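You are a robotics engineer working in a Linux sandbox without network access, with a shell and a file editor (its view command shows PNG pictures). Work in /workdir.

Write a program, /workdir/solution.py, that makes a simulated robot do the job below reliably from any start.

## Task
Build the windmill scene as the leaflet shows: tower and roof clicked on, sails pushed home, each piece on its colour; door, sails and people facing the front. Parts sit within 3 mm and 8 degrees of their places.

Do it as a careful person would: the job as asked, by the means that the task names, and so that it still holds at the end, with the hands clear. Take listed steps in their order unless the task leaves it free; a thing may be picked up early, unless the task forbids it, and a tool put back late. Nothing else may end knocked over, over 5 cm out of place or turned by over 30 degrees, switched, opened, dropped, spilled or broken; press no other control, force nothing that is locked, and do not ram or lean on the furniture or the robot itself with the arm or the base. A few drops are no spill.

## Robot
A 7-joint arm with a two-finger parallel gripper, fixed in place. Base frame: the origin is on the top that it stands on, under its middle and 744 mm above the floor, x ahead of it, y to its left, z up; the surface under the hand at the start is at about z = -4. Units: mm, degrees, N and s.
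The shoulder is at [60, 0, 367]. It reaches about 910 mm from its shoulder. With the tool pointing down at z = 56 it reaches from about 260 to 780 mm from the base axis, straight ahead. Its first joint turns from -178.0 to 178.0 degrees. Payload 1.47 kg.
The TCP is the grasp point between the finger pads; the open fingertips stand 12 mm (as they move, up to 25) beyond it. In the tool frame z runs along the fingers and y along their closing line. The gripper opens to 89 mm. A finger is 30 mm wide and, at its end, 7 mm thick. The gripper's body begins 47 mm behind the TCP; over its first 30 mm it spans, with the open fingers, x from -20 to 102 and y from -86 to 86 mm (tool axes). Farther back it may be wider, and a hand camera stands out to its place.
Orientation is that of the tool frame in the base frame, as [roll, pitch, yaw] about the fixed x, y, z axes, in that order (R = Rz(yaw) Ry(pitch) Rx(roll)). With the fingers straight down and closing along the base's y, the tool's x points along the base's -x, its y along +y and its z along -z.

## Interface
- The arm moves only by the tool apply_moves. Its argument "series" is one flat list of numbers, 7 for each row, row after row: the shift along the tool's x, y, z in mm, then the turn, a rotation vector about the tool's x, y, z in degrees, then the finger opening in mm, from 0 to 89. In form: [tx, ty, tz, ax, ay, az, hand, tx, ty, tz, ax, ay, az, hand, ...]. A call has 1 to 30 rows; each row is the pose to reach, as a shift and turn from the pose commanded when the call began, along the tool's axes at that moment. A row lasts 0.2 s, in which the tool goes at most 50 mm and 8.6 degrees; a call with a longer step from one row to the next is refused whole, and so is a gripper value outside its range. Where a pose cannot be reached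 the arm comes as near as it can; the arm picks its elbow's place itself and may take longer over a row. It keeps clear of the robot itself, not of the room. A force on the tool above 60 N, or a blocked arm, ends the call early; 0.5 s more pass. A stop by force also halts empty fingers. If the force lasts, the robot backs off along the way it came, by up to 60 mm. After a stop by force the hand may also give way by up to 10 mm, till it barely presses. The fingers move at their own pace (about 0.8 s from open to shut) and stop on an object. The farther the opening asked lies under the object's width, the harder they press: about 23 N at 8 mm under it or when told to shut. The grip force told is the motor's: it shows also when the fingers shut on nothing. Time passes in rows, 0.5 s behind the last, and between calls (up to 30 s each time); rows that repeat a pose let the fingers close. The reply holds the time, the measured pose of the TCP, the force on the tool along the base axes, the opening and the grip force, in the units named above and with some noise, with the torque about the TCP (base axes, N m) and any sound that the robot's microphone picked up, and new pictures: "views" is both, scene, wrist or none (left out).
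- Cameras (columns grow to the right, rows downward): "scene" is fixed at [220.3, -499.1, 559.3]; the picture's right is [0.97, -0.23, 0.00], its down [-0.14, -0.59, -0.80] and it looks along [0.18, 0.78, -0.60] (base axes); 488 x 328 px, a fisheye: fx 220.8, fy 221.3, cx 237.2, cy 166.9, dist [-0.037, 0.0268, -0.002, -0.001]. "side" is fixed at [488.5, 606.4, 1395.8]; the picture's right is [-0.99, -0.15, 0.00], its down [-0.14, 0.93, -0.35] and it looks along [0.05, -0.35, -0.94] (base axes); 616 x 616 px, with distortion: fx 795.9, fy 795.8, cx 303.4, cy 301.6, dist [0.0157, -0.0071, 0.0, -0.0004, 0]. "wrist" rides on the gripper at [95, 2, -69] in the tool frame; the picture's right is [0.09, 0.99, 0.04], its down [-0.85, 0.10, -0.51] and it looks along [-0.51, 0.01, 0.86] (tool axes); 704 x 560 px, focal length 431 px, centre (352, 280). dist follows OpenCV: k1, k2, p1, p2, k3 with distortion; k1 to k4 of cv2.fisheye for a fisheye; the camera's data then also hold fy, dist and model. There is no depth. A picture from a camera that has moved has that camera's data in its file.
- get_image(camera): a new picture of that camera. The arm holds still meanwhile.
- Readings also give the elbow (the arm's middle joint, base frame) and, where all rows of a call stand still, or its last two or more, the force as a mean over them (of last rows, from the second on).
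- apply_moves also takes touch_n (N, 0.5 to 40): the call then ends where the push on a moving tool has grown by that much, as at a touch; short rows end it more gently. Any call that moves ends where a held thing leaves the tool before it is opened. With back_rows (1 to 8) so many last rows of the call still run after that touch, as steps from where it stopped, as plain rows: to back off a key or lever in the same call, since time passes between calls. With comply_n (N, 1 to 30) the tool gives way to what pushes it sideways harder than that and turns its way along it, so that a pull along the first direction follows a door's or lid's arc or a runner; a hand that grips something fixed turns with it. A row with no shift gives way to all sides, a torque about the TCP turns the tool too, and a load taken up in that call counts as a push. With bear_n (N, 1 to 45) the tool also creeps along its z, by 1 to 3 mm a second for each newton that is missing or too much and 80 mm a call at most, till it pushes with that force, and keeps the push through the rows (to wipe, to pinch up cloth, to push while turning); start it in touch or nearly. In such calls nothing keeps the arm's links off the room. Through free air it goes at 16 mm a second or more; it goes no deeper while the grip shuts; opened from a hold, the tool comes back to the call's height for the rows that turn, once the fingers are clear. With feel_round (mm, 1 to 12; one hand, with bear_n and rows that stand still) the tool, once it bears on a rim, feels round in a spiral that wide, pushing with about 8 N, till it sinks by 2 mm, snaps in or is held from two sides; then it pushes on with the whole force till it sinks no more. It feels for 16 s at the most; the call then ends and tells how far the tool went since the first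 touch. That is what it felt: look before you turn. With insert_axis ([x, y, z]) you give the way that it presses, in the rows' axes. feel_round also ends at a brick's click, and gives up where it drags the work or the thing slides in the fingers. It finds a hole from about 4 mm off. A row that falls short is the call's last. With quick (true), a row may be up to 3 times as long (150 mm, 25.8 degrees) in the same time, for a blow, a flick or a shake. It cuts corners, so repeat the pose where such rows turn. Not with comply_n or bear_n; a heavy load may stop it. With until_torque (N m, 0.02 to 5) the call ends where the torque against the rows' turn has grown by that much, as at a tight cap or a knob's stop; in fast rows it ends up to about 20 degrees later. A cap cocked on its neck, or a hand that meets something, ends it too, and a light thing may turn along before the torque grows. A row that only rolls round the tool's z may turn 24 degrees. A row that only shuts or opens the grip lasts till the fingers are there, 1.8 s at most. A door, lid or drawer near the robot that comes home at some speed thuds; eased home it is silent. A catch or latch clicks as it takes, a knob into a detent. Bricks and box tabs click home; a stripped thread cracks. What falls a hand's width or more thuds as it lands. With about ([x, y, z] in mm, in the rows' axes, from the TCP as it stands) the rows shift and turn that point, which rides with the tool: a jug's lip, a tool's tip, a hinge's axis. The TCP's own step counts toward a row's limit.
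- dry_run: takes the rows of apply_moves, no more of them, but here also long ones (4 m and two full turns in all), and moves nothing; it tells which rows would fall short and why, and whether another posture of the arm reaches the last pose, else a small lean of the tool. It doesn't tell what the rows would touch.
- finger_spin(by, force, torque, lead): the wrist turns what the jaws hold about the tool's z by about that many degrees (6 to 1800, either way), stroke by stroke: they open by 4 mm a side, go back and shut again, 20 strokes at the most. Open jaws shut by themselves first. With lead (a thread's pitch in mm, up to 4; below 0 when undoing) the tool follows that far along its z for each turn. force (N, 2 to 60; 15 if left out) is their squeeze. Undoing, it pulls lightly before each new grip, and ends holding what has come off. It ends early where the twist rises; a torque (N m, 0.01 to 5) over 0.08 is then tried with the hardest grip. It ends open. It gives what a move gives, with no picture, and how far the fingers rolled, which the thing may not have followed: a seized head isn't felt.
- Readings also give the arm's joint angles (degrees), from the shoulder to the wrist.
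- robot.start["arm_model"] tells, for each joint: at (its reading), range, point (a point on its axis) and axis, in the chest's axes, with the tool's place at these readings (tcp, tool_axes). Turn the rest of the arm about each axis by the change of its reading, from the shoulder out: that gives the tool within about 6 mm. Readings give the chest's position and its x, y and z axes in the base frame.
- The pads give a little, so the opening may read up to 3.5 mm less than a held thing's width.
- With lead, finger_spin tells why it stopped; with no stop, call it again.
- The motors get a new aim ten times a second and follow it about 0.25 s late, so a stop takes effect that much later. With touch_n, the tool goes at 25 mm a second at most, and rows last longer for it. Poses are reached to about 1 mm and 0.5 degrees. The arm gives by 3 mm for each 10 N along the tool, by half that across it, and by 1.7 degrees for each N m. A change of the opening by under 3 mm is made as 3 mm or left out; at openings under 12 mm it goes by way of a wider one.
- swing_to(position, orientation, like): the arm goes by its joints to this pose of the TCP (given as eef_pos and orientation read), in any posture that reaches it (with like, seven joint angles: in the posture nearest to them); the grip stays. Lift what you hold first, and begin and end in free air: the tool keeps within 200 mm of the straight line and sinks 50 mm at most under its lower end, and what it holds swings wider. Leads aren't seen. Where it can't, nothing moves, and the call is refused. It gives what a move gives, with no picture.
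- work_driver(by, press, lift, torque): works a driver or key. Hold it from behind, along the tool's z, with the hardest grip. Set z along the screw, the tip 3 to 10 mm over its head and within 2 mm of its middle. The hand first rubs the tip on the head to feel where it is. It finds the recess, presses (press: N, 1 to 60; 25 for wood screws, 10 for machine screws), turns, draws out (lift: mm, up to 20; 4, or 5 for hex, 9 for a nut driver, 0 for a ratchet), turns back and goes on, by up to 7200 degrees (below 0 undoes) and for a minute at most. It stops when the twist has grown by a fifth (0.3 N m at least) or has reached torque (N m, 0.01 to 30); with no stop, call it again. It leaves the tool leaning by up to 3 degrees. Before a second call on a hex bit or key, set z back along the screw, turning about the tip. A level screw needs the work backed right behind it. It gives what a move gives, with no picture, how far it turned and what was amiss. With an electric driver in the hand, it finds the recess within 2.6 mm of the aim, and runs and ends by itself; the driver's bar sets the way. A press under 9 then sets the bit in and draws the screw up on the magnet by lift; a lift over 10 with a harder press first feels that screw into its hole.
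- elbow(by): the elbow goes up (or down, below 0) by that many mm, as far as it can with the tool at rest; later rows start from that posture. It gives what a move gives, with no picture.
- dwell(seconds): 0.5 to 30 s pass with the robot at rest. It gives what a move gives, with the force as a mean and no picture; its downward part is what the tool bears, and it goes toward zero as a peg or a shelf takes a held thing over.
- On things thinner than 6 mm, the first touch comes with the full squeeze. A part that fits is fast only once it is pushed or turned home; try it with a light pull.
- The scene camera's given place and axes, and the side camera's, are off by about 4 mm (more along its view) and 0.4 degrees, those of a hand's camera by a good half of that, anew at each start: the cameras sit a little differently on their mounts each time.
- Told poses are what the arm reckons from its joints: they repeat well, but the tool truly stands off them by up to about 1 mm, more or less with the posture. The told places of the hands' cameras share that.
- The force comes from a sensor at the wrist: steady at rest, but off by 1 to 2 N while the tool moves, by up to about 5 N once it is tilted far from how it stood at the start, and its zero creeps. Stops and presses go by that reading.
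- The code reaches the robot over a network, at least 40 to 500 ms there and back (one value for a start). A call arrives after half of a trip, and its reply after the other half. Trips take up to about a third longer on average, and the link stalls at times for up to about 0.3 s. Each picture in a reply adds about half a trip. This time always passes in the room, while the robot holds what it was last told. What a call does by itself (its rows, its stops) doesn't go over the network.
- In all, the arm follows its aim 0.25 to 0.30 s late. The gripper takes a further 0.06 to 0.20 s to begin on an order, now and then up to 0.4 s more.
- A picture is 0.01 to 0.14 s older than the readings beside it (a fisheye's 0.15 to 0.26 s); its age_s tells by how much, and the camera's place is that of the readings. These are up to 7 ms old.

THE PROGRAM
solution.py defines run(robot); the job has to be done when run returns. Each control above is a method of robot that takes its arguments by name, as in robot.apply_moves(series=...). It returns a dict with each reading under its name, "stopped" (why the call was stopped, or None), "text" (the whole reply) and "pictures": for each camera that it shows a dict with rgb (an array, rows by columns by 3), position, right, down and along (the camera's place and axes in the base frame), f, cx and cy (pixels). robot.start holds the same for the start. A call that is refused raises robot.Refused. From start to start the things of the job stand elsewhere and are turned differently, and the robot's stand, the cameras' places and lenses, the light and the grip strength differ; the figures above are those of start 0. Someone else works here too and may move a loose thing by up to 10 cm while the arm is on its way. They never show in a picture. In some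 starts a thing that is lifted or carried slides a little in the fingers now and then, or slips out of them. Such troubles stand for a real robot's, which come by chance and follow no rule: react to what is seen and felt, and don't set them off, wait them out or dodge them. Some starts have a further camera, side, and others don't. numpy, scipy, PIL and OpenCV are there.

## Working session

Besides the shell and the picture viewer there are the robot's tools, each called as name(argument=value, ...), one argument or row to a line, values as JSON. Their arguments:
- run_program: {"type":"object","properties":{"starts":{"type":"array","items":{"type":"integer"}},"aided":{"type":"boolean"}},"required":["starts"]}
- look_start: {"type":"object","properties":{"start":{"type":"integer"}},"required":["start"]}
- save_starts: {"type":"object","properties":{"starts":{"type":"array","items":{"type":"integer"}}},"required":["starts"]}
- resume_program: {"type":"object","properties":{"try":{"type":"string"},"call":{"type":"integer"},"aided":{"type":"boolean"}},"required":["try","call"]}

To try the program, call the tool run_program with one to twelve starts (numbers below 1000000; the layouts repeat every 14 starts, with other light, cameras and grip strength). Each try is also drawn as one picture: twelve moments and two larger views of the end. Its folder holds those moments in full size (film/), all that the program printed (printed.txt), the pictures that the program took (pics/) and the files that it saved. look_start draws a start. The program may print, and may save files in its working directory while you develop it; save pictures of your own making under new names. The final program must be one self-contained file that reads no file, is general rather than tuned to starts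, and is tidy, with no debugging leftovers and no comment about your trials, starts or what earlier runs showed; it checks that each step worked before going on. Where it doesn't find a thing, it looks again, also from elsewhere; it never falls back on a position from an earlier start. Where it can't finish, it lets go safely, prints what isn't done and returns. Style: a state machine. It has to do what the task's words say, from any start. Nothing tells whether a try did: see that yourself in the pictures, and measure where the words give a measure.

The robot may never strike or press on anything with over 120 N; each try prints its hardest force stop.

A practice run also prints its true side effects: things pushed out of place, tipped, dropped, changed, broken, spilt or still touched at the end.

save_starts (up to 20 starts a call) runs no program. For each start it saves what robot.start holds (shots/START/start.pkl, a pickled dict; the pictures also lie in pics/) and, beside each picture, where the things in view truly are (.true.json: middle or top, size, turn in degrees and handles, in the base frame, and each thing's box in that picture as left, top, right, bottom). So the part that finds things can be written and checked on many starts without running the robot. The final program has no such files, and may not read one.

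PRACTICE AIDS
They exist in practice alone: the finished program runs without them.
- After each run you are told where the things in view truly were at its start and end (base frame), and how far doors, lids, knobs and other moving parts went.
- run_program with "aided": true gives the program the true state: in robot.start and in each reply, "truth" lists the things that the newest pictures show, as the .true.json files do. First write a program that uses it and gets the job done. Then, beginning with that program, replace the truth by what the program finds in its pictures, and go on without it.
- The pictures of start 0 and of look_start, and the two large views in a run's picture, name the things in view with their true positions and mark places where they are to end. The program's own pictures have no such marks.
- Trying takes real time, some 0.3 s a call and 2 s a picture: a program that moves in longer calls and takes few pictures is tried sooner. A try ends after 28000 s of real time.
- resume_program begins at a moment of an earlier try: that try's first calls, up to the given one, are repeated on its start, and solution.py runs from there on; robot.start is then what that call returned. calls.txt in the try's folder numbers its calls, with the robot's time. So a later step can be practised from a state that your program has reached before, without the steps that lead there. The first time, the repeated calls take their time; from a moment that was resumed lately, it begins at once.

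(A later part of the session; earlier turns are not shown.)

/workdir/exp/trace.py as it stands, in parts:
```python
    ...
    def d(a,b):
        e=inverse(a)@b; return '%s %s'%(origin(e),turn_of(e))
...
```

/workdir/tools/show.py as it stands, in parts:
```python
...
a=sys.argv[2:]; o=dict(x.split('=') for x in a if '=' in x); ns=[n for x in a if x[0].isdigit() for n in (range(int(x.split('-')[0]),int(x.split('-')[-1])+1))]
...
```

```bash
cd /workdir; grep -n "tower" runs/029_start51/log.txt | cut -c1-200 | head -60; cat runs/029_start51/printed.txt | tail -5
```

```text
18:   search tower 12 True [0.71, 0.68, 0.59, 0.58] [449.  428.1  29.6]  ERR [-0.4 -1.1  9.7] yaw 90.7 tilt 90.3/91
19:   search tower 12 True [0.73, 0.72, 0.62, 0.61] [449.1 428.2  29.5]  ERR [-0.4 -1.   9.5] yaw 90.6 tilt 90.5/91
37:== INSPECT tower call 37 t 55 cpu 13
40:   search tower 2 True [0.74, 0.74, 0.73, 0.73] [449.4 429.4  19.7]  ERR [ 0.   0.2 -0.2] yaw 90.5 tilt 91.1/91
41:== PICK tower call 44 t 64 cpu 14
44:   confirm_place tower 1 q 0.77 [-1.1  0.4  0. ] [-0. -0. -0.]  ERR [-1.   0.6 -0.2] yaw 90.5 tilt 91.1/91
47:== PARK tower call 54 t 75 cpu 16
49:   measure_load tower 1 q 0.68 [ 0.  -0.7 -1.5] [-0.  -1.4 -0.1]  ERR [-1.3 -0.  -0. ] yaw 81.5 tilt 92.4/91
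53:== INSPECT tower call 63 t 89 cpu 16
56:   search tower 2 True [0.68, 0.64, 0.59, 0.59] [287.  394.5  58.4]  ERR [ 0.  -0.5  0.8] yaw 39.6 tilt 0.0/0
58:   find_front tower 3 q 0.68 [-0.1 -0.1  0. ] [ 0.  -0.  -4.7]  ERR [-0.1 -0.5  0.8] yaw -1.2 tilt 0.0/0
59:== PICK tower call 73 t 99 cpu 18
62:   confirm_place tower 1 q 0.71 [ 0.2 -0.1  0. ] [ 0.  0. -0.]  ERR [ 0.1 -0.5  0.8] yaw -1.2 tilt 0.0/0
65:== SEAT tower call 82 t 108 cpu 18
67:   measure_load tower 1 q 0.48 [ 0.  -0.3  0. ] [-0.   0.1 19.9]  ERR [-0.6 -0.3  1.1] yaw 19.2 tilt 0.0/0
72:   measure_load tower 1 q 0.42 [ 0.  0. -0.] [0.  0.  0.1]  ERR [-0.8 -0.7  1.3] yaw 19.2 tilt 0.2/0
73:   measure_load tower 1 q 0.41 [3.6 0.2 0.7] [ 0.3 -2.4  0.1]  ERR [-0.2 -0.2  5. ] yaw 19.2 tilt 2.4/0
81:== CHECK tower call 92 t 121 cpu 19
85:   measure_seated tower 2 True 0.43  ERR [-0.   0.1  0.3] yaw 16.4 tilt 0.1/0
86:   SITS tower True [-0.1  0.4  2.2] [-0.1 -0.  -2.9]
87:== PRESS tower call 97 t 125 cpu 19
91:   refit tower 1 q 0.52 [ 0.1 -0.   0.2] [-0.  0. -0.]  ERR [0.4 0.2 0.9] yaw 16.3 tilt 0.0/0
102:== CHECK tower call 110 t 138 cpu 19
106:   measure_seated tower 2 True 0.45  ERR [-0.2 -0.3  1.3] yaw 13.7 tilt 0.1/0
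107:   SITS tower False [0.4 0.3 1.1] [-0.1  0.  -5.6]
124:   refit tower 1 q 0.44 [-0.  -0.3  0. ] [0. 0. 0.]  ERR [-0.1 -0.1  1.6] yaw 13.7 tilt 0.0/0
130:   refit tower 2 q 0.43 [0.  0.1 0. ] [ 0.  0. -0.]  ERR [-0.1 -0.2  1.5] yaw 13.7 tilt 0.0/0
141:   refit tower 2 q 0.36 [-0.   0.2 -0.6] [-0.   0.   0.1]  ERR [-0.5 -0.1 -0. ] yaw 13.8 tilt 0.0/0
150:   refit tower 1 q 0.35 [-0.  -0.1  0. ] [ 0. -0. -0.]  ERR [-0.1 -0.2  0.4] yaw 13.7 tilt 0.0/0
169:   refit tower 2 q 0.34 [-0.   0.3 -0.4] [-0. -0.  0.]  ERR [-0.7 -0.2 -0.1] yaw 13.8 tilt 0.0/0
187:   refit tower 1 q 0.31 [ 0.  -0.1  0. ] [ 0.   0.  -0.1]  ERR [0.1 0.3 0.7] yaw 13.6 tilt 0.0/0
194:   refit tower 2 q 0.32 [-0.  -0.1  0.1] [ 0.   0.  -0.2]  ERR [-0.   0.3  0.7] yaw 13.4 tilt 0.0/0
221:   refit tower 2 q 0.36 [-0.1  0.7 -0.3] [-0.  -0.  -0.1]  ERR [ 0.2 -0.6 -0.3] yaw 13.4 tilt 0.0/0
823:   measure_seated tower 4 True 0.36  ERR [ 0.4 -0.   1. ] yaw 13.8 tilt 0.0/0
824:   SITS tower True [0.4 0.3 0.3] [-0. -0. -6.]
850:   refit tower 2 q 0.37 [-0.1  0.3 -0.3] [ 0.  -0.  -0.2]  ERR [ 0.4 -0.5  0. ] yaw 13.7 tilt 0.0/0
860:   refit tower 0 q 0.00 [0. 0. 0.] [0. 0. 0.]  ERR [ 0.5 -1.1  0.2] yaw 13.6 tilt 0.0/0
869:   refit tower 2 q 0.34 [ 0.4  0.3 -0. ] [-0.  -0.  -0.1]  ERR [ 0.5 -0.7 -0.8] yaw 13.6 tilt 0.0/0
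1026:   measure_seated tower 4 True 0.43  ERR [0.1 0.  0.7] yaw 13.5 tilt 0.0/0
1027:   SITS tower False [ 0.4  0.2 -0.3] [ 0.   0.  -6.2]
1050:== CHECK tower call 1232 t 1414 cpu 146
1056:   measure_seated tower 2 True 0.43  ERR [ 0.3 -0.4 -0.2] yaw 13.5 tilt 0.0/0
1057:   SITS tower False [ 0.1 -0.2 -0. ] [-0.  -0.  -6.2]
1058:== REVIEW tower call 1241 t 1422 cpu 147
1065:   measure_seated tower 4 True 0.43  ERR [0.4 0.  0.2] yaw 13.5 tilt 0.0/0
1066:   SITS tower False [-0.1  0.2 -0.1] [ 0.   0.  -6.2]
1089:== FINISH tower call 1253 t 1436 cpu 150
1090:Not done: tower.
```

```bash
cd /workdir; sed -n 59,108p runs/029_start51/log.txt | cut -c1-200; cat tools/show.py | head -40; cat src/15_kit.py
```

```text
== PICK tower call 73 t 99 cpu 18
   grip cost 1.7 pitch -0 aside -0 h 48 spin 180 [ 60.1   9.6  -0.  130.6  -0.   39.8 -61.7]
  pic 24 call 77 [240.2 472.7 256.9] az 121 el 56
   confirm_place tower 1 q 0.71 [ 0.2 -0.1  0. ] [ 0.  0. -0.]  ERR [ 0.1 -0.5  0.8] yaw -1.2 tilt 0.0/0
    79 apply_moves [-0.  -0.  76.5  0.   0.   0.  69.5] at [287.3, 394.1, 96.7] F [0.03, -0.05, -0.05] w 69.9  
   gripped 55.6 of 57.5
== SEAT tower call 82 t 108 cpu 18
  pic 25 call 85 [611.6 240.1 268.8] az 50 el 56
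   measure_load tower 1 q 0.48 [ 0.  -0.3  0. ] [-0.   0.1 19.9]  ERR [-0.6 -0.3  1.1] yaw 19.2 tilt 0.0/0
   refit hill 1 q 0.71 [ 0.2 -0.2 -0. ] [-0.  0. -0.]  ERR [ 0.3 -0.2  1.2] yaw 0.2 tilt 0.0/0
    86 apply_moves [-0.4 -0.5 64.  -0.1  0.1 19.9  0. ] at [553.1, 169.3, 134.6] F [0.27, -0.25, -3.07] w 55.6  
      off [-0.4  0.4  0.2] [-0.1 -0.1 -0.1]
  pic 26 call 87 [632.  215.6 205. ] az 30 el 56
   measure_load tower 1 q 0.42 [ 0.  0. -0.] [0.  0.  0.1]  ERR [-0.8 -0.7  1.3] yaw 19.2 tilt 0.2/0
   measure_load tower 1 q 0.41 [3.6 0.2 0.7] [ 0.3 -2.4  0.1]  ERR [-0.2 -0.2  5. ] yaw 19.2 tilt 2.4/0
   refit hill 2 q 0.71 [-0.3  0.2  0.4] [-0.  0.  0.]  ERR [ 0.7 -0.1  1.6] yaw 0.2 tilt 0.0/0
    88 apply_moves [ 0.3  0.1  9.6 -0.   0.   0.1  0. ] at [553.9, 169.0, 124.9] F [0.07, 0.01, -3.02] w 55.6  
      off [ 0.1 -0.1  0.1] [-0.1 -0.1 -0. ]
    89 apply_moves [-0.1  0.  21.1 -0.  -0.   0.   0. ] at [553.7, 168.8, 110.3] F [-0.2, -0.2, -2.6] w 55.6 stopped in row 14: tou 
    90 apply_moves [ 0.  0.  0.  0. -0.  0.  0.] at [553.8, 168.8, 110.3] F [-0.29, -0.2, -2.68] w 55.6  
    91 apply_moves [ 0.   0.   0.   0.  -0.   0.  69.5] at [553.7, 168.8, 110.2] F [-0.26, -0.2, -0.53] w 68.8  
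    92 apply_moves [  0.4   0.3 -88.1   0.1  -0.1 -20.   69.5] at [553.6, 169.2, 198.5] F [0.2, -0.2, -0.4] w 68.8  
== CHECK tower call 92 t 121 cpu 19
  pic 27 call 95 [411.  288.5 188.6] az 140 el 32
  pic 28 call 97 [648.2 330.5 189. ] az 60 el 32
   refit hill 2 q 0.58 [ 0.3 -0.6 -0.7] [ 0. -0. -0.]  ERR [-0.   0.   0.9] yaw 0.2 tilt 0.0/0
   measure_seated tower 2 True 0.43  ERR [-0.   0.1  0.3] yaw 16.4 tilt 0.1/0
   SITS tower True [-0.1  0.4  2.2] [-0.1 -0.  -2.9]
== PRESS tower call 97 t 125 cpu 19
    98 apply_moves [ 0.  -0.   0.   0.   0.  -0.  38.3] at [590.3, 233.8, 162.7] F [-0.05, 0.09, 0.15] w 37.6  
  pic 29 call 100 [573.1 259.2 276.1] az 77 el 56
   refit hill 1 q 0.47 [-0.5  0.3  0.4] [-0. -0. -0.]  ERR [0.6 0.2 1.3] yaw 0.2 tilt 0.0/0
   refit tower 1 q 0.52 [ 0.1 -0.   0.2] [-0.  0. -0.]  ERR [0.4 0.2 0.9] yaw 16.3 tilt 0.0/0
    101 apply_moves [ 0.   0.  38.   0.   0.  -0.  38.3] at [554.3, 169.1, 168.7] F [0.17, -0.35, -0.03] w 37.6  
    102 apply_moves [ 0.   0.  24.   0.   0.  -0.  38.3] at [554.5, 169.2, 156.6] F [0.5, 0.0, 0.6] w 37.6 stopped in row 12: tou 
    103 apply_moves [ 0.1  0.1  2.   0.   0.  -0.  38.3] at [554.7, 169.3, 156.5] F [-0.4, -0.2, 3.7] w 38.0  
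    104 apply_moves [ 0.  -0.1  2.   0.   0.  -0.  38.3] at [554.9, 169.5, 156.5] F [-0.9, -0.8, 6.7] w 38.0  
    105 apply_moves [-0.1 -0.3  2.   0.   0.  -0.  38.3] at [555.2, 169.4, 156.3] F [-1.6, -1.0, 9.9] w 38.4  
    106 apply_moves [-0.3 -0.5  2.   0.   0.  -0.  38.3] at [555.2, 169.5, 156.2] F [-2.0, -1.3, 13.1] w 38.4  
    107 apply_moves [-0.4 -0.7  2.   0.   0.  -0.  38.3] at [555.4, 169.6, 156.1] F [-2.3, -1.5, 16.3] w 38.7  
    108 apply_moves [-0.6 -0.9  2.   0.   0.  -0.  38.3] at [555.4, 169.7, 156.0] F [-2.8, -1.4, 19.2] w 38.7  
    109 apply_moves [-0.7 -1.2  2.   0.   0.  -0.  38.3] at [554.2, 169.1, 155.3] F [-3.0, -2.1, 20.7] w 39.3  snap
    110 apply_moves [  2.    3.7 -63.8   0.    0.   -0.   38.3] at [553.1, 169.0, 205.5] F [0.2, -0.3, -0.1] w 37.6  
== CHECK tower call 110 t 138 cpu 19
  pic 30 call 113 [411.8 289.  189.5] az 140 el 32
  pic 31 call 115 [647.7 330.7 189.2] az 60 el 32
   refit hill 2 q 0.58 [ 0.5  0.  -0.3] [ 0.  -0.   0.1]  ERR [ 0.3 -0.2  0.9] yaw 0.3 tilt 0.0/0
   measure_seated tower 2 True 0.45  ERR [-0.2 -0.3  1.3] yaw 13.7 tilt 0.1/0
   SITS tower False [0.4 0.3 1.1] [-0.1  0.  -5.6]
== INSPECT roof call 115 t 142 cpu 20
# show.py run pics... [part=name] [size=N] [next] [plain]: overlay of known poses; with part: crop
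from dev import *
a=sys.argv[2:]; o=dict(x.split('=') for x in a if '=' in x); ns=[n for x in a if x[0].isdigit() for n in (range(int(x.split('-')[0]),int(x.split('-')[-1])+1))]
P=pics(sys.argv[1],ns); last=P[max(P)]; K=part_kinds(last['scale']); K['hill']=hill_kind(last['scale']); ims=[]
for n in ns:
    p=P[n]; v=view_of(p,last); q=P.get(n+1,p) if 'next' in a else p; poses=dict(q['poses'])
    if p['load'] is not None: poses[p['part']]=(v.tool@(p['load'] if q['load'] is None else q['load']),False)
    if 'part' in o:
        nm=p['part'] if o['part']=='' else [k for k in K if k.startswith(o['part'])][0]; pose,seated=poses.get(nm) or p['poses'][nm]
        im=overlay(v,K[nm].seated if seated else K[nm].shape,inverse(v.pose)@pose,size=int(o.get('size',300)),draw='plain' not in a)
    else:
        im=np.ascontiguousarray((255*np.clip((v.rgb*v.camera.gain)[:,:,::-1]/255,0,1)**.7).astype(np.uint8))
        for nm,(pose,seated) in poses.items():
            sh=K[nm].seated if seated else K[nm].shape; fr=inverse(v.pose)@pose; pts=carry(fr,sh.edges.middle[sh.outline_seen(origin(inverse(fr)))[0]])
            if 'plain' not in a:
                for px in v.pixels(pts[v.shows(pts)]): cv2.circle(im,(int(px[0]*8),int(px[1]*8)),4,(0,255,255),-1,cv2.LINE_AA,3)
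        k=int(o.get('size',480))/im.shape[1]; im=cv2.resize(im[::-1,::-1],None,fx=k,fy=k,interpolation=cv2.INTER_AREA)
    ims.append(lab(im,n))
cv2.imwrite('/workdir/tmp/a.png',tile(ims,min(len(ims),int(o.get('cols',1500//ims[0].shape[1])))))

# ---------------------------------------------------------------- the kit

HILL_TOP, SPOT_FLOOR, SOCKET_FLOOR = 14, 9.9, 6
SOCKET = (-36.5, 20.5)
SPOTS = {
    "left cypress": ((-80.9, 29.3), "green spot"), "right cypress": ((80.9, 29.3), "green spot"),
    "drummer": ((45.7, 29.3), "red"), "shepherd": ((10.5, 29.3), "brown"),
    "sack": ((-80.9, -29.3), "yellow"), "well": ((65.6, -1.1), "slate"),
    "water carrier": ((80.9, -29.3), "blue"), "lavender seller": ((45.7, -29.3), "purple"),
    "miller": ((10.5, -29.3), "white"),
}
BASE = ((0, 0), (7.5, 0), (8, 0.6), (8, 4.5), (7.4, 5))


def hill_skins():
    long, wide, corner = 90.7, 38.6, 9.3
    rim = [[x, y, 90 * i + a] for i, (x, y) in enumerate([(long, wide), (-long, wide), (-long, -wide), (long, -wide)])
           for a in range(0, 91, 15)] + [[long, wide, 360]]
    rim = resampled(np.multiply(rim, [1, 1, 0.1]), 2.5)[0]
    flank = np.array([(0, 0), (0, 3), (0, 6), (0, 9), (0, 13.8), (-0.2, HILL_TOP)])
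    grid = (rim * [1, 1, 0])[:, None] + heading(10 * rim[:, 2])[:, None] * (corner + flank[:, :1]) + Z * flank[:, 1:]
    skins = [skin(grid, ["plaster"], True)]
    top, edges = sheet("plaster", (-95, -44, HILL_TOP), 190 * X, 88 * Y, step=0.8)
    hollows = [(SOCKET, "hollow", 13.6, SOCKET_FLOOR)] + [(at, paint, 8.4, SPOT_FLOOR) for at, paint in SPOTS.values()]
    for at, paint, radius, floor in hollows:
        top = pick(top, norm(top.middle[:, :2] - at) > radius + 0.7)
        skins.append(lathe("plaster", (radius + 1, HILL_TOP), (radius, HILL_TOP), (radius, floor),
                           paint, (0, floor), at=(*at, 0)))
    return skins + [(top, pick(edges, slice(0)))]


def tower_skins():
    return [lathe("stone", (0, 0), (12.5, 0), (12.9, 0.8), (12.9, 7), (17, 7), (15.5, 73), (10.7, 73),
                  "hollow", (10.5, 65), (0, 65)),
            lathe("door", (17.2, 7.6), (16.8, 29.1), arc=20.8),
            lathe("black", (16.3, 45.7), (16.1, 54.8), arc=12.7)]


def roof_skins():
    return [lathe("timber", (0, 0), (9.6, 0), (10, 0.8), (10, 6), (15.7, 6.2), (15.8, 20.8),
                  "tile", (17.6, 21.1), (17.6, 21.5), (0.8, 40.6), (0, 41)),
            lathe("brass", (5, 0), (3.8, 0), "timber", (0, 0), at=(0, -15.9, 13.6), axis=-Y, step=0.8)]


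def sails_skins():
    skins = [lathe("axle", (0, 0), (2.7, 0), (2.7, 22), "knob", (4.7, 22.1), (4.6, 26), (5.7, 26.3), (5.6, 39.5),
                   (2.6, 42), (0, 42))]
    for angle in range(45, 360, 90):
        out, side = heading(angle), heading(angle + 90)
        skins += [plank("spar", 5 * out - 1.1 * side + 27 * Z, 2.2 * side, 2.8 * Z, 42.7 * out),
                  plank("cloth", 15 * out + 1.2 * side + 27.9 * Z, 11.7 * side, 0.9 * Z, 32.9 * out)]
    return skins


def cypress_skins():
    return [lathe("green spot", *BASE, (2.4, 5), (2.4, 8),
                  "green", (4, 8), (7.2, 13.8), (7.8, 27.8), (6.8, 43.4), (3.5, 57.1), (0.6, 65.3), (0, 65.6))]


def sack_skins():
    return [lathe("yellow", *BASE, "sacking", (7.5, 8), (7.5, 17.4), (3, 22.6), (4.7, 26.8), (0, 27))]


def well_skins():
    return [lathe("slate", *BASE[:3], (7.8, 17.1), (7.3, 17.4), (5.8, 17.5), (5.7, 15.9), "water", (0, 15.5))]


def figure_skins(coat, legs, hat, brim, *load):
    """A clay figure: a man, or without legs a woman, with a load in the hands."""
    skins = [lathe(coat, *BASE, (0, 5))]
    if legs:
        skins += [lathe(legs, (2.6, 5), (2.4, 15.4), at=(side * 3.1, 0, 0)) for side in (-1, 1)]
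        skins += [lathe(coat, (0, 15.4), (6.7, 15.6), (6.2, 22), (6.1, 30.3), (3.2, 33.7))]
    else:
        skins += [lathe(coat, (6.9, 5), (6.8, 16), (5.5, 22), (5.7, 30.3), (3.2, 33.7)),
                  lathe("linen", (7.2, 8.4), (7.1, 16), (6.3, 20.5), arc=43)]
    skins += [lathe("skin", (2.7, 33.4), (3.5, 35), (3.8, 38),
                    hat, (brim, 37.9), (brim, 38.7), (3.5, 38.8), (2.9, 42), (0, 42))]
    for side in (-1, 1):
        elbow, hand = (side * 5.9, -2.8, 24), (side * 3.4, -6.2, 23.3)
        skins += [rod(coat, (side * 5.3, 0, 29.5), elbow, 1.8), rod(coat, elbow, hand, 1.6),
                  lathe("skin", (0, -1.8), (1.6, -0.8), (1.6, 0.8), (0, 1.8), at=hand)]
    return skins + [lathe(*load, at=(0, -7.3, 0))]


FIGURES = {
    "drummer": ("red", "linen", "black", 5.5, "blue", (0, 15), (3, 16.2), (3.1, 21.5), "linen", (3.6, 22), (0, 22)),
    "shepherd": ("brown", "slate", "felt", 5.9, "wool", (0, 18), (1.9, 19), (3.3, 22), (2.3, 24.5), (0, 25.4)),
    "water carrier": ("blue", None, "white", 4.1,
                      "jug", (0, 17), (1.7, 17.4), (3.1, 20.8), (1.4, 24.5), (1.9, 26.2), (0, 26.5)),
    "lavender seller": ("purple", None, "straw", 6.4,
                        "bread", (0, 16.5), (2.3, 18), (2.9, 22), "lilac", (3.2, 23.5), (3, 25.5), (0, 26.5)),
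    "miller": ("white", "grey", "white", 3.9, "bread", (0, 17), (1.7, 18), (3, 21), (1.8, 25.5), (0, 26.6)),
}


SPIN_STEP = ROUND = 15
SPINS = np.arange(0, 360, SPIN_STEP)


class Kind:
    """A sort of part.  It is described in kit units and keeps its measures in mm.

    paints, middle: its main paints, and the height at which they are looked for
    tilts: the ways it can rest
    period: the turn about its axis after which it looks the same
    sunk: how deep it goes into its seat
    width: how thick it is between the fingers
    holds: how far down the fingertips may reach, and how far they may then be turned from its sides; best first
    marks: the paint of its back, then the paints that only its front has
    press: for a part that has to be pressed home, the height at which the fingertips bear on it, and their opening
    slack: how far it may shift and turn in the fingers: across the pads, between them and along its axis
    """

    def __init__(self, scale, skins, paints, middle, tilts=(0,), period=360, sunk=0, width=0, holds=(), marks=(),
                 press=(), slack=(FIXED, 1, 2, FIXED, 2, 2)):
        self.shape, self.seated = Shape(skins, scale), Shape(skins, scale, sunk) if sunk else None
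        self.paints, self.marks = ([PAINT[name] for name in names] for names in (paints, marks))
        self.middle, self.sunk, self.width = scale * middle * Z, scale * sunk, scale * width
        self.holds = [(scale * height, leeway) for height, leeway in holds]
        self.press = [scale * length for length in press]
        self.period, self.spins, self.slack, self.hull = period, period == 90, slack, self.shape.hull
        self.height, self.radius = self.hull[:, 2].max(), norm(self.hull[:, :2]).max()
        self.tilts, self.rests = tilts, [self.resting(tilt) for tilt in tilts]

    def resting(self, tilt):
        """The poses in which it rests at this tilt."""
        step = 15 if self.spins or not tilt else 45
        yaw, roll = lattice((0, 345 if tilt else 0, 15), (0, max(self.period - step, 0), step)).T
        return self.grounded(turn(Z, yaw) @ turn(Y, tilt) @ turn(Z, roll))

    def grounded(self, poses):
        """The poses shifted so that it touches the ground, with its middle over the origin."""
        height = carry(poses, self.hull)[..., 2].min(-1, keepdims=True)
        return shift(-carry(poses, self.middle) * [1, 1, 0] - height * Z) @ poses

    @cached_property
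    def boxes(self):
        """Boxes round its slices."""
        slices = np.round(self.hull[:, 2] / 12)
        return [(*np.ravel([piece.min(0), piece.max(0)], "F"), 1)
                for piece in (self.hull[slices == level] for level in np.unique(slices))]


def hill_kind(scale):
    return Kind(scale, hill_skins(), ["plaster"], HILL_TOP)


def part_kinds(scale):
    small = {"sunk": HILL_TOP - SPOT_FLOOR, "width": 15.6}
    cypress = Kind(scale, cypress_skins(), ["green"], 30, [0, 90], ROUND, holds=[(22, 90), (28, 90), (36, 90)], **small)
    kinds = {
        "tower": Kind(scale, tower_skins(), ["stone"], 38, [0, 91], sunk=6.9, width=33, holds=[(38, 90), (48, 90)],
                      marks=["stone", "door"], press=(73, 22)),
        "roof": Kind(scale, roof_skins(), ["tile"], 25, [0, 46, 83, 131], sunk=6, width=35, holds=[(11, 90), (16, 90)],
                     marks=["timber", "brass"], press=(41, 0)),
        "sails": Kind(scale, sails_skins(), ["knob"], 35, [0, 36, 160], 90, sunk=22, width=11.4,
                      holds=[(32, 90), (34, 90)], slack=(0.2, 0.5, 0.2, FIXED, 0.1, 2)),
        "left cypress": cypress, "right cypress": cypress,
        "sack": Kind(scale, sack_skins(), ["sacking"], 13, [0, 92], ROUND, holds=[(9, 90), (13, 90)], **small),
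        "well": Kind(scale, well_skins(), ["slate", "water"], 9, [0, 90], ROUND, holds=[(9, 90), (12, 90)], **small),
    }
    for name, looks in FIGURES.items():
        coat, legs, _, _, load = looks[:5]
        kinds[name] = Kind(scale, figure_skins(*looks), [coat], 22, [0, 93], holds=[(20, 15), (27, 90)],
                           marks=[coat, load] if legs else [coat, load, "linen"], **small)
    return kinds
```

```bash
cd /workdir; cat src/20_view.py
```

```text
# ---------------------------------------------------------------- pictures

Matches = namedtuple("Matches", "point pixel normal length merit")
Fit = namedtuple("Fit", "numbers support")
Sighting = namedtuple("Sighting", "pose quality")


def camera_pose(picture):
    pose = shift(picture["position"])
    pose[:3, :3] = Rotation.from_matrix(np.stack([picture[k] for k in ("right", "down", "along")], 1)).as_matrix()
    return pose


class View:
    """One picture of the wrist camera.  Its methods take points in the camera's frame."""

    def __init__(self, camera, picture, opening):
        self.camera, self.told, self.rgb = camera, camera_pose(picture), picture["rgb"]
        self.focal, self.centre = picture["f"], np.array([picture["cx"], picture["cy"]]) - 0.5
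        self.tool = self.told @ inverse(camera.mount)
        self.clear = np.pad(np.ones(np.subtract(self.rgb.shape[:2], 6), np.uint8), 3)
        for box in finger_boxes(opening):
            self.cover(carry(inverse(self.pose) @ self.tool, box_corners(box)))

    @property
    def pose(self):
        return self.told @ self.camera.fix

    def colours(self):
        return cv2.GaussianBlur(np.float32(self.rgb), (0, 0), 0.8) * np.float32(self.camera.gain)

    @cached_property
    def codes(self):
        return colour_code(self.colours())

    def tones(self, points):
        return tone_of(self.colours().reshape(-1, 3)[self.index(points)])

    def cast_on(self, shape, paint, pose):
        """How far the tone of a thing's paint is off, at each patch in view."""
        points = painted(shape, paint, self, pose).middle
        return self.tones(points[self.shows(points)]) - TONES[paint]

    def tinted(self, shape, paint, pose):
        """This view with its tint shifted a little, so that a thing looks more like its paint."""
        view, casts = copy(self), self.cast_on(shape, paint, pose) - self.camera.cast
        if len(casts):
            view.codes = colour_code(self.colours(), np.clip(np.median(casts, 0), -0.12, 0.12) * [0, 1, 1])
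        return view

    def pixels(self, points):
        return self.centre + self.focal * points[..., :2] / np.maximum(points[..., 2:], 1)

    def cover(self, points):
        """Marks the outline of a convex thing as telling nothing about what is looked for."""
        if points[:, 2].min() > 5:
            cv2.fillConvexPoly(self.clear, cv2.convexHull(np.int32(np.round(self.pixels(points)))), 0)

    def behind(self, things):
        """This view with things, pairs of a shape and its pose, covered."""
        view = copy(self)
        view.codes, view.clear = self.codes, self.clear.copy()
        for shape, pose in things:
            for piece in shape.pieces:
                view.cover(carry(inverse(self.pose) @ pose, piece))
        view.clear = cv2.erode(view.clear, np.ones((5, 5), np.uint8))
        return view

    def index(self, points):
        """The numbers of the pixels that show these points; beyond the border, those of the border."""
        zoom = self.focal / np.maximum(points[..., 2], 1)
        column, row = (np.clip(points[..., i] * zoom + float(self.centre[i] + 0.5), 0, count - 1).astype(np.int32)
                       for i, count in enumerate(self.clear.shape[::-1]))
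        return row * self.clear.shape[1] + column

    def shows(self, points):
        return self.clear.take(self.index(points)) > 0

    def sample(self, points, paint):
        """Whether each point is in clear view, and how like the paint it looks."""
        index = self.index(points)
        clear = self.clear.take(index)
        return clear, clear * self.camera.likeness[paint, self.codes.take(index)]

    def match_outline(self, shape, frame, reach):
        """For each outline edge in view, the best fitting change of colour within reach pixels of it."""
        index, left, right = shape.outline_seen(origin(inverse(frame)))
        point, tangent = shape.edges.middle[index], shape.edges.tangent[index]
        pixel = self.pixels(carry(frame, point))
        run = self.pixels(carry(frame, point + tangent / 2)) - self.pixels(carry(frame, point - tangent / 2))
        shown = self.shows(carry(frame, point)) & (norm(run) > 0.1)
        point, left, right, pixel, run = (a[shown] for a in (point, left, right, pixel, run))
        normal, length = unit(run)[:, ::-1] * [-1, 1], np.minimum(norm(run), 4)
        if not len(point):
            return Matches(point, pixel, normal, length, length)
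        steps = np.arange(-reach - 2, reach + 2.1, 0.5)
        line = pixel[:, None] + steps[:, None] * normal[:, None]
        colour = np.mean([cv2.remap(self.rgb, np.float32(line + k * unit(run)[:, None]), None, cv2.INTER_LINEAR)
                          for k in (-1, 0, 1)], 0, np.float32) * np.float32(self.camera.gain)
        change = colour[:, 5:-1] - colour[:, 1:-5]
        shade = unit(colour[:, 3:-3] + 4)
        slope = norm(2 * change - 1.55 * shade * dot(change, shade)[..., None])
        before, here, after = slope[:, :-2], slope[:, 1:-1], slope[:, 2:]
        contrast = here / (colour[:, 4:-4].mean(2) + 25)
        code, likeness, agreement = colour_code(colour), self.camera.likeness, 0
        for paint, own, other in ((left, code[:, :-8], code[:, 8:]), (right, code[:, 8:], code[:, :-8])):
            agreement = agreement + likeness[paint[:, None], own] * (1 - 0.8 * likeness[paint[:, None], other])
        agreement /= ((left >= 0).astype(int) + (right >= 0))[:, None]
        peak = (here >= before) & (here > after)
        merit = peak * contrast ** 2 / (contrast ** 2 + 0.12 ** 2) * np.sqrt(0.02 + agreement)
        row, best = np.arange(len(point)), (merit * np.exp(-0.5 * (steps[4:-4] / reach) ** 2)).argmax(1)
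        before, here, after = before[row, best], here[row, best], after[row, best]
        fine = np.clip(0.25 * (after - before) / np.maximum(2 * here - before - after, 1e-6), -0.25, 0.25)
        return Matches(point, pixel + (steps[4:-4][best] + fine)[:, None] * normal, normal, length, merit[row, best])


def fit_outline(shape, views, frames_for, spread, reaches):
    """Finds the numbers for which frames_for(numbers), the shape's frames in the cameras, suit the pictures.

    The numbers are expected within their spread of zero, but clear pictures overrule that.
    """
    spread = np.asarray(spread, float)
    numbers = np.zeros(len(spread))
    for reach in reaches:
        frames = frames_for(numbers)
        slopes = np.array([(frames_for(numbers + step) - frames) / 1e-4 for step in 1e-4 * np.eye(len(spread))])
        matches = [view.match_outline(shape, frame, reach) for view, frame in zip(views, frames)]
        rows, misses = [], []
        for view, frame, slope, match in zip(views, frames, slopes.swapaxes(0, 1), matches):
            local = carry(frame, match.point)
            pull = np.c_[match.normal, -dot(match.normal, local[:, :2]) / local[:, 2]] * view.focal / local[:, 2:]
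            rows.append(dot(carry(slope, match.point), pull).T)
            misses.append(dot(match.pixel - view.pixels(local), match.normal))
        rows, misses, match = np.vstack(rows), np.concatenate(misses), joined(matches)
        step = 0 * numbers
        for tolerance in np.maximum(reach / np.arange(2, 8), 0.5):
            trust = match.length * match.merit / (1 + ((misses - rows @ step) / tolerance) ** 2)
            prior = 4 / (spread ** 2 + (numbers + step) ** 2 / 4)
            information = (rows.T * trust) @ rows + np.diag(prior)
            step = np.linalg.solve(information, (rows.T * trust) @ misses - prior * numbers)
        numbers = numbers + step
    support = match.length * match.merit @ np.exp(-0.5 * (misses - rows @ step) ** 2) / (match.length.sum() + 20)
    return Fit(numbers, support)


SPOKES = np.float32(heading(np.arange(0, 360, 30))[:, :2])


def resemblance(shape, views, poses, least_seen=0.7):
    """How well the pictures suit each pose, from 0 to 1: the right paints within the outline, and not round it."""
    total, weight = np.zeros((2, len(poses)))
    for view in views:
        frames = np.float32(inverse(view.pose) @ poses)
        nearest = (np.einsum("ni,nij->nj", origin(frames), frames[:, :3, :3]) @ SIGHTS.T).argmin(1)
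        places, paints = (table[nearest] for table in shape.samples)
        points = carry(frames, places)
        clear, like = view.sample(points, paints)
        rim = np.arange(len(poses))[:, None], (SPOKES @ view.pixels(points).swapaxes(1, 2)).argmax(2)
        spill = view.sample(points[rim] + np.pad(7 * SPOKES, ((0, 0), (0, 1))), paints[rim])
        total += like.mean(1) * (1 - 0.8 * spill[1].sum(1) / (spill[0].sum(1) + 1))
        weight += clear.mean(1)
    return total / np.maximum(weight, least_seen)


def sight(shape, views, pose, pivot, spread, reaches=(5, 3, 2)):
    """The pose near this one that suits the pictures best, and how well they bear out its outline and paints."""
    if not views:
        return Sighting(pose, 0)
    cameras = inverse(np.array([view.pose for view in views]))
    fit = fit_outline(shape, views, lambda twist: cameras @ twisted(pose, twist, pivot), spread, reaches)
    pose = twisted(pose, fit.numbers, pivot)
    return Sighting(pose, np.sqrt(fit.support * resemblance(shape, views, pose[None], 0.3)[0]))


def climb(shape, views, poses, middle, jitter):
    """Improves the best of some poses by ever smaller random steps.  Gives the best found, and its resemblance."""
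    random, scores = np.random.default_rng(0), resemblance(shape, views, poses)
    for count, size in ((8, 1), (8, 0.8), (5, 0.6), (3, 0.45), (2, 0.3), (1, 0.2)):
        best = np.resize(poses[np.argsort(-scores)[:count]], (120 // count, count, 4, 4))
        twists = size * np.multiply(jitter, random.normal(size=best.shape[:2] + (6,)))
        twists[0] = 0
        tried = twisted(best, twists, shift(carry(best, middle)))
        scores = resemblance(shape, views, tried.reshape(-1, 4, 4)).reshape(-1, count)
        poses, scores = tried[scores.argmax(0), np.arange(count)], scores.max(0)
    return poses[0], scores[0]


def spun(kind, pose):
    """The pose; for the sails, which spin easily, also others that are turned about their axis."""
    return pose @ turn(Z, np.arange(-42, 43, 6) if kind.spins else [0])


def painted(shape, paints, view, pose):
    """The patches of some paints that a view sees, placed in its camera's frame; their areas are shares of them all."""
    patches, frame = pick(shape.patches, np.isin(shape.patches.paint, paints)), inverse(view.pose) @ pose
    seen = shape.patches_seen(origin(inverse(frame)), patches)
    return seen._replace(middle=carry(frame, seen.middle), area=seen.area / patches.area.sum())


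def front_evidence(kind, view, poses):
    """For each pose, how far a picture shows the marks of the front just where they would be."""
    back, *marks = kind.marks
    if kind.press:
        view = view.tinted(kind.shape, back, poses[0])
    evidence = np.zeros(len(poses))
    for row, pose in enumerate(poses):
        seen = painted(kind.shape, marks, view, pose)
        clear, like = view.sample(seen.middle, seen.paint)
        evidence[row] = seen.area @ (like * like / (like + view.sample(seen.middle, back)[1] + 0.05) - 0.35 * clear)
    return np.maximum(evidence, 0.3 * evidence)


def basin_evidence(kind, view, pose):
    """Above zero where a picture shows a basin within the rim of a part's top, below where that is plain."""
    frame = inverse(view.pose) @ pose
    rings = carry(frame, kind.height * Z + kind.radius * np.multiply.outer([0.35, 0.85], heading(SPINS)))
    if angle_between(rotate(frame, Z), -origin(frame)) > 62 or not view.shows(rings).all():
        return 0
    return norm(np.subtract(*np.median(view.tones(rings), 1))) - 0.15
```

```bash
cd /workdir/tools; python show.py 029_start51 25 26 27 28 part=tower size=360 next; cp ../tmp/a.png ../tmp/b.png; python show.py 029_start51 25 26 27 28 part=tower size=360 next plain; python - <<'E'
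import cv2,numpy as np
cv2.imwrite('/workdir/tmp/a.png',np.vstack([cv2.imread('/workdir/tmp/b.png'),cv2.imread('/workdir/tmp/a.png')]))
E
cd ..; grep -h "measure_load" runs/02[2-9]*/log.txt | python3 -c "
import sys,re
import numpy as np
from collections import defaultdict
D=defaultdict(list)
for l in sys.stdin:
    m=re.match(r'\s+measure_load (.*?) 1 q ([\d.]+) \[(.*?)\] \[(.*?)\]\s+ERR \[(.*?)\] yaw ([-\d.]+) tilt ([\d.]+)',l)
    if m and float(m[7])<20: D[m[1]].append((float(m[2]),float(m[4].split()[2]),float(m[6])))
for k,v in D.items():
    v=np.array(v); print(k,len(v),'q',np.percentile(v[:,0],[5,50]).round(2),'change',np.percentile(abs(v[:,1]),[50,90,99,100]).round(1),'err',np.percentile(abs(v[:,2]),[50,90,99,100]).round(1))
"
```

```text
tower 110 q [0.28 0.46] change [ 0.2  1.2  3.3 19.9] err [ 0.8  6.  19.2 19.2]
roof 87 q [0.37 0.6 ] change [0.1 0.3 2.9 3.4] err [ 0.8  2.2 59.9 70.7]
left cypress 88 q [0.28 0.52] change [1.000e-01 5.000e-01 1.670e+01 1.053e+02] err [0. 0. 0. 0.]
right cypress 85 q [0.36 0.57] change [ 0.1  0.4  5.5 30.4] err [0. 0. 0. 0.]
drummer 88 q [0.43 0.58] change [0.5 1.6 2.6 2.9] err [0.6 1.5 3.7 4.4]
shepherd 93 q [0.36 0.52] change [0.3 1.1 7.7 9.7] err [0.6 1.3 2.1 3.2]
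sack 127 q [0.22 0.37] change [0.1 0.5 2.7 2.9] err [0. 0. 0. 0.]
well 144 q [0.08 0.41] change [ 0.1  0.7  2.1 19.5] err [0. 0. 0. 0.]
water carrier 86 q [0.46 0.6 ] change [0.4 1.  2.2 4.6] err [0.6 1.5 2.4 2.8]
lavender seller 79 q [0.5  0.62] change [ 0.4  1.1  4.  11.6] err [0.6 1.4 4.4 5.4]
miller 89 q [0.37 0.53] change [0.4 1.  3.3 4.1] err [0.3 1.1 1.9 2.3]
```

View /workdir/tmp/a.png

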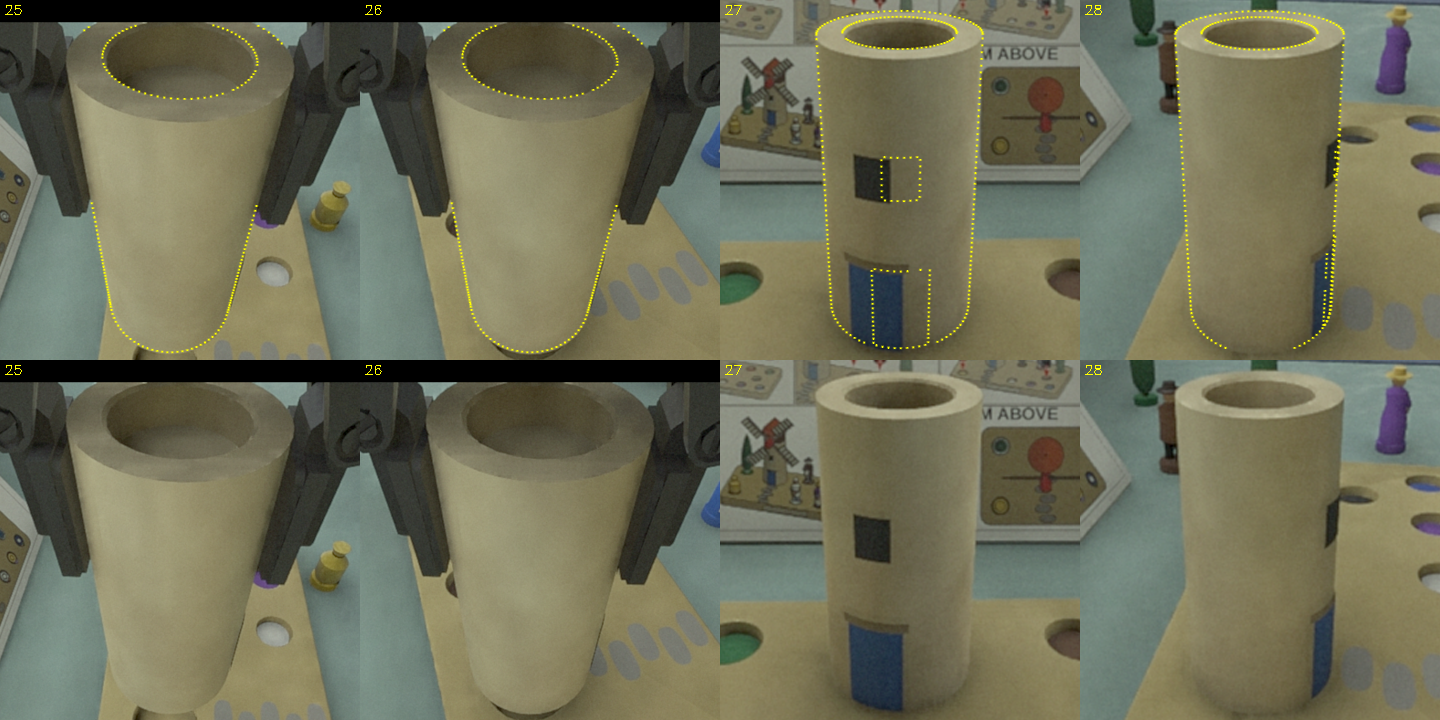

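```bash
cd /workdir; cat tools/dev.py; ls tools; cat src/50_eye.py; grep -n FIXED src/00_head.py src/10_shape.py
```

```text
import sys,time,pickle,glob,os
sys.path.insert(0,'/workdir/tools')
from recs import *
for _f in sorted(glob.glob('/workdir/src/*.py')): exec(compile(open(_f).read(),_f,'exec'))
np.set_printoptions(suppress=True,precision=2,linewidth=200)
def overlay(v,shape,frame,half=None,size=256,draw=True):
    idx,l,r=shape.outline_seen(origin(inverse(frame))); px=v.pixels(carry(frame,shape.edges.middle[idx]))
    c=(px.max(0)+px.min(0))/2; h=half or (px.max(0)-px.min(0)).max()/2+8; k=size/(2*h)
    A=np.array([[k,0,-k*(c[0]-h)],[0,k,-k*(c[1]-h)]])
    im=cv2.warpAffine((255*np.clip((v.rgb*v.camera.gain)[:,:,::-1]/255,0,1)**.7).astype(np.uint8),A,(size,size),flags=cv2.INTER_CUBIC)
    if draw:
        for p in (px@A[:,:2].T+A[:,2])[v.shows(carry(frame,shape.edges.middle[idx]))]: cv2.circle(im,(int(p[0]*8),int(p[1]*8)),4,(0,255,255),-1,cv2.LINE_AA,3)
    return np.ascontiguousarray(im[::-1,::-1])
def truths(R):
    T=[]
    for r in R:
        for t in r['truth'] or []:
            if 'centre' not in t: continue
            same=[i for i,u in enumerate(T) if u['name']==t['name'] and (norm(np.subtract(u['centre'],t['centre']))<22 or any(w in t['name'] for w in ('figure','mill ','sail c','sack','well','hill')))]
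            if same: T[same[0]]=t
            else: T.append(t)
    return T
def kind_of(name):
    for k in ('hill','tower','roof','cypress','sack','well','miller','shepherd','drummer','lavender seller','water carrier'):
        if k in name and any(w in name for w in('figure','mill ','clay','plaster')): return k
    if name=='sail cross': return 'sails'
import functools
LT=functools.lru_cache(4)(lambda c:likeness_table(np.array(c))); CAST=[np.zeros(3)]
class Cam(Camera):
    def __init__(s): pass
def shapes():
    SH={'hill':Shape(hill_skins()),'tower':Shape(tower_skins()),'roof':Shape(roof_skins()),'sails':Shape(sails_skins()),'cypress':Shape(cypress_skins()),'sack':Shape(sack_skins()),'well':Shape(well_skins())}
    SH.update({k:Shape(figure_skins(*v)) for k,v in FIGURES.items()}); return SH
def scene(s):
    st=pickle.load(open(f'/workdir/shots/{s}/start.pkl','rb')); cam=Camera(st); d=pickle.load(open(f'/workdir/tmp/scene{s}.pkl','rb'))
    cam.fix,cam.gain=d['fix'],d['gain']; S=Scene(cam)
    for k in ('scale','table','zone','open','walls','clutter'): setattr(S,k,d[k])
    S.hill.pose=d['hill']; S.hill.kind=hill_kind(S.scale); S.lay_out_parts()
    for p,q in zip(S.parts,d["poses"]): p.set_loose(q)
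    return st,S
def truth_of(p,T):
    return min([t for t in T if kind_of(t['name'])==p.name.replace('left ','').replace('right ','')],key=lambda t:norm((p.middle-t['centre'])[:2]))
def rundir(s): return s if '_' in str(s) and os.path.isdir(str(s)) else os.path.dirname(sorted(glob.glob(f'/workdir/runs/{s}/views.pkl' if '_' in str(s) else f'/workdir/runs/*_start{s}/views.pkl'))[-1])
def pics(s,want=None):
    f=open(rundir(s)+'/views.pkl','rb'); out={}
    while True:
        try: p=pickle.load(f)
        except Exception: return out
        if want is None or p['n'] in want: p['rgb']=cv2.imdecode(p['jpg'],1)
        del p['jpg']; out[p['n']]=p
def view_of(p,ref=None):
    c=Cam(); r=ref or p; c.mount,c.fix,c.gain=r['mount'],r['fix'],r['gain']; c.cast=r.get('cast',CAST[0]); c.likeness=LT(tuple(c.cast)); return View(c,p,p['w'])
def survey_of(s):
    log=open(rundir(s)+'/log.txt').read().split('   hill ')[0]; n=log.count('  pic ')
    P=pics(s,range(n+7)); ref=P[n]; V=[view_of(P[i],ref) for i in range(n)]; c=V[0].camera
    S=Scene(c); S.scale,S.table=ref['scale'],ref['table']; S.hill.kind=hill_kind(S.scale); S.hill.set_loose(ref['poses']['hill'][0]); S.lay_out_parts()
    for v in V: v.camera=c
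    for p in S.parts:
        if p.name in ref['poses']: p.set_loose(ref['poses'][p.name][0])
    if not os.environ.get('NOCAST'): c.learn_cast(V,S.known()[:2]); CAST[0]=c.cast
    return P,V,S
def plan_image(S,V,extra=None):
    g=PLAN+S.table*Z; acc=np.zeros(PLAN.shape); cnt=np.zeros(PLAN.shape[:2])
    for v in V:
        q=carry(inverse(v.pose),g); ok=v.shows(q); acc[ok]+=v.rgb.reshape(-1,3)[v.index(q[ok])]*v.camera.gain; cnt+=ok
    im=(255*np.clip(acc/np.maximum(cnt,1)[...,None]/255,0,1)**.7)[...,::-1].astype(np.uint8)
    pts=S.points() if extra is None else extra; pts=pts[np.argsort(pts[:,2])]
    im[cell_at(pts)]=cv2.applyColorMap(np.uint8(np.clip(pts[:,2]/1.6,0,255))[:,None],cv2.COLORMAP_JET)[:,0]
    return np.ascontiguousarray(im[::-1,::-1])
def sections(s,pat):
    import re; out=[]
    for sec in open(rundir(s)+'/log.txt').read().split('\n== ')[1:]:
        if re.match(pat,sec): out.append((sec.split(' call')[0],[int(x) for x in re.findall(r'  pic (\d+)',sec)]))
    return out
def set_from(S,p):
    for q in (S.hill,*S.parts):
        if q.name in p['poses']: q.set_loose(p['poses'][q.name][0]); q.seated=p['poses'][q.name][1]
        else: q.pose=None
def err(part,pose,T):
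    h=part.kind.hull; mid=carry(pose,(h.max(0)+h.min(0))/2); c=[t for t in T or [] if kind_of(t['name'])==part.name.replace('left ','').replace('right ','')]
    if not c: return '?'
    t=min(c,key=lambda t:norm(mid-t['centre'])); return '%s y%.1f t%.0f/%s'%(np.round(mid-t['centre'],1),wrap(yaw_of(pose)-t['yaw'],part.kind.period),tilt_of(pose),t['tilt'])
after.sh
baremap.py
cnt.sh
colplot.py
colsamp.py
crops.py
dev.py
dsum.sh
ed.py
fitdims.py
lostshow.py
lst.py
mc.py
mc2.py
mcshow.py
mont.py
moved.py
multi.py
ortho.py
recs.py
route.py
route2.py
sec.sh
show.py
showfit.py
stat.py
stuck.py
sum.sh
t1.py
t10.py
t11.py
t12.py
t13.py
t14.py
t15.py
t16.py
t17.py
t18.py
t19.py
t2.py
t20.py
t21.py
t22.py
t23.py
t24.py
t25.py
t26.py
t27.py
t28.py
t29.py
t3.py
t30.py
t31.py
t32.py
t33.py
t34.py
t4.py
t40.py
t41.py
t42.py
t43.py
t44.py
t45.py
t46.py
t47.py
t48.py
t5.py
t6.py
t7.py
t8.py
t9.py
tabplot.py
truefit.py
truthdb.py

# ---------------------------------------------------------------- looking

Outlook = namedtuple("Outlook", "distances elevations")
CLOSE = Outlook((180, 260), (32, 56))
OVERHEAD = Outlook((260, 320), (60, 84))
ACROSS = Outlook((270, 330), (35, 47))
DETAIL = Outlook((170, 210), (50, 70))


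def survey_poses(shoulder, offset):
    """Two arcs of tool poses high over the table: one looks inward, the other outward."""
    arcs = [(azimuth, 400, 10, 0) for azimuth in range(-100, 101, 40)]
    arcs += [(azimuth, 470, 0, 150) for azimuth in range(95, -116, -30)]
    azimuth, radius, tilt, spin = np.transpose(arcs)
    return (shift([*shoulder[:2], 380]) @ turn(Z, azimuth + offset) @ shift(np.outer(radius, X))
            @ turn(Y, -tilt) @ turn(X, 180) @ turn(Z, spin))


def viewpoints(target, outlook):
    """Camera poses that look at a place from all round."""
    azimuth, elevation, distance, roll = lattice((0, 340, 20), (*outlook.elevations, 12), (*outlook.distances, 40),
                                                 (-90, 210, 60)).T
    return shift(target) @ turn(Z, azimuth) @ turn(Y, -90 - elevation) @ shift(np.outer(-distance, Z)) @ turn(Z, roll)


def blocked(ways, points):
    """Which lines of sight from the origin pass close by any of the points."""
    points = np.float32(points[norm(points) < 220][::3])
    along = points @ np.float32(unit(ways)).T
    return ((along > 12) & (dot(points, points)[:, None] - along ** 2 < 14 ** 2)).any(0)


class Eye:
    """Carries the wrist camera to where it sees what is asked for."""

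    def __init__(self, arm, scene):
        self.arm, self.scene = arm, scene

    def snap(self):
        view = View(self.scene.camera, self.arm.robot.get_image(camera="wrist")["pictures"]["wrist"], self.arm.width)
        if self.scene.parts:
            self.scene.watch(view)
        return view

    def survey(self, offset):
        """Views of the whole table."""
        arm, obstacles, views = self.arm, self.scene.obstacles(), []
        poses = survey_poses(arm.chain.shoulder, offset)
        for pose, joints, cost in zip(poses, *arm.appraise(poses, 0 * Z, obstacles, WIDE_OPEN, 15)):
            if cost < np.inf and arm.travel(pose, joints, obstacles):
                arm.set_fingers(WIDE_OPEN)
                views.append(self.snap())
        if not views:
            raise Setback("the arm finds no way over the table")
        return views

    def look(self, target, part, outlook, earlier, side=None):
        """A list of one more view of a place, unlike the earlier ones and best from the given side; or of none."""
        arm, obstacles = self.arm, self.scene.obstacles()
        eyes = viewpoints(target, outlook)
        tools, ways = eyes @ inverse(self.scene.camera.mount), origin(eyes) - target
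        dislike = leaning(tools) + norm(ways) / 80 + 8 * blocked(ways, self.scene.points(part) - target)
        for view in earlier:
            dislike += 9 * np.exp(-(angle_between(ways, origin(view.pose) - target) / 45) ** 2)
        if side is not None:
            dislike += abs(wrap(bearing(ways) - side)) / 15
        if outlook is CLOSE:
            dislike -= angle_between(ways, Z) / 12
        joints, cost = np.zeros((len(tools), 7)), np.full(len(tools), np.inf)
        for some in np.array_split(np.argsort(dislike), 12):
            if dislike[some[0]] + 2 < cost.min():
                joints[some], effort = arm.appraise(tools[some], 0 * Z, obstacles, WIDE_OPEN, 20)
                cost[some] = dislike[some] + effort + abs(joints[some] - arm.joints).max(1) / 150
        for best in np.argsort(cost)[:8]:
            if cost[best] < np.inf and arm.travel(tools[best], joints[best], obstacles):
                arm.set_fingers(WIDE_OPEN)
                return [self.snap()]
        return []
src/00_head.py:20:FIXED = 1e-4            # the spread of a number that a fit has to leave alone
```

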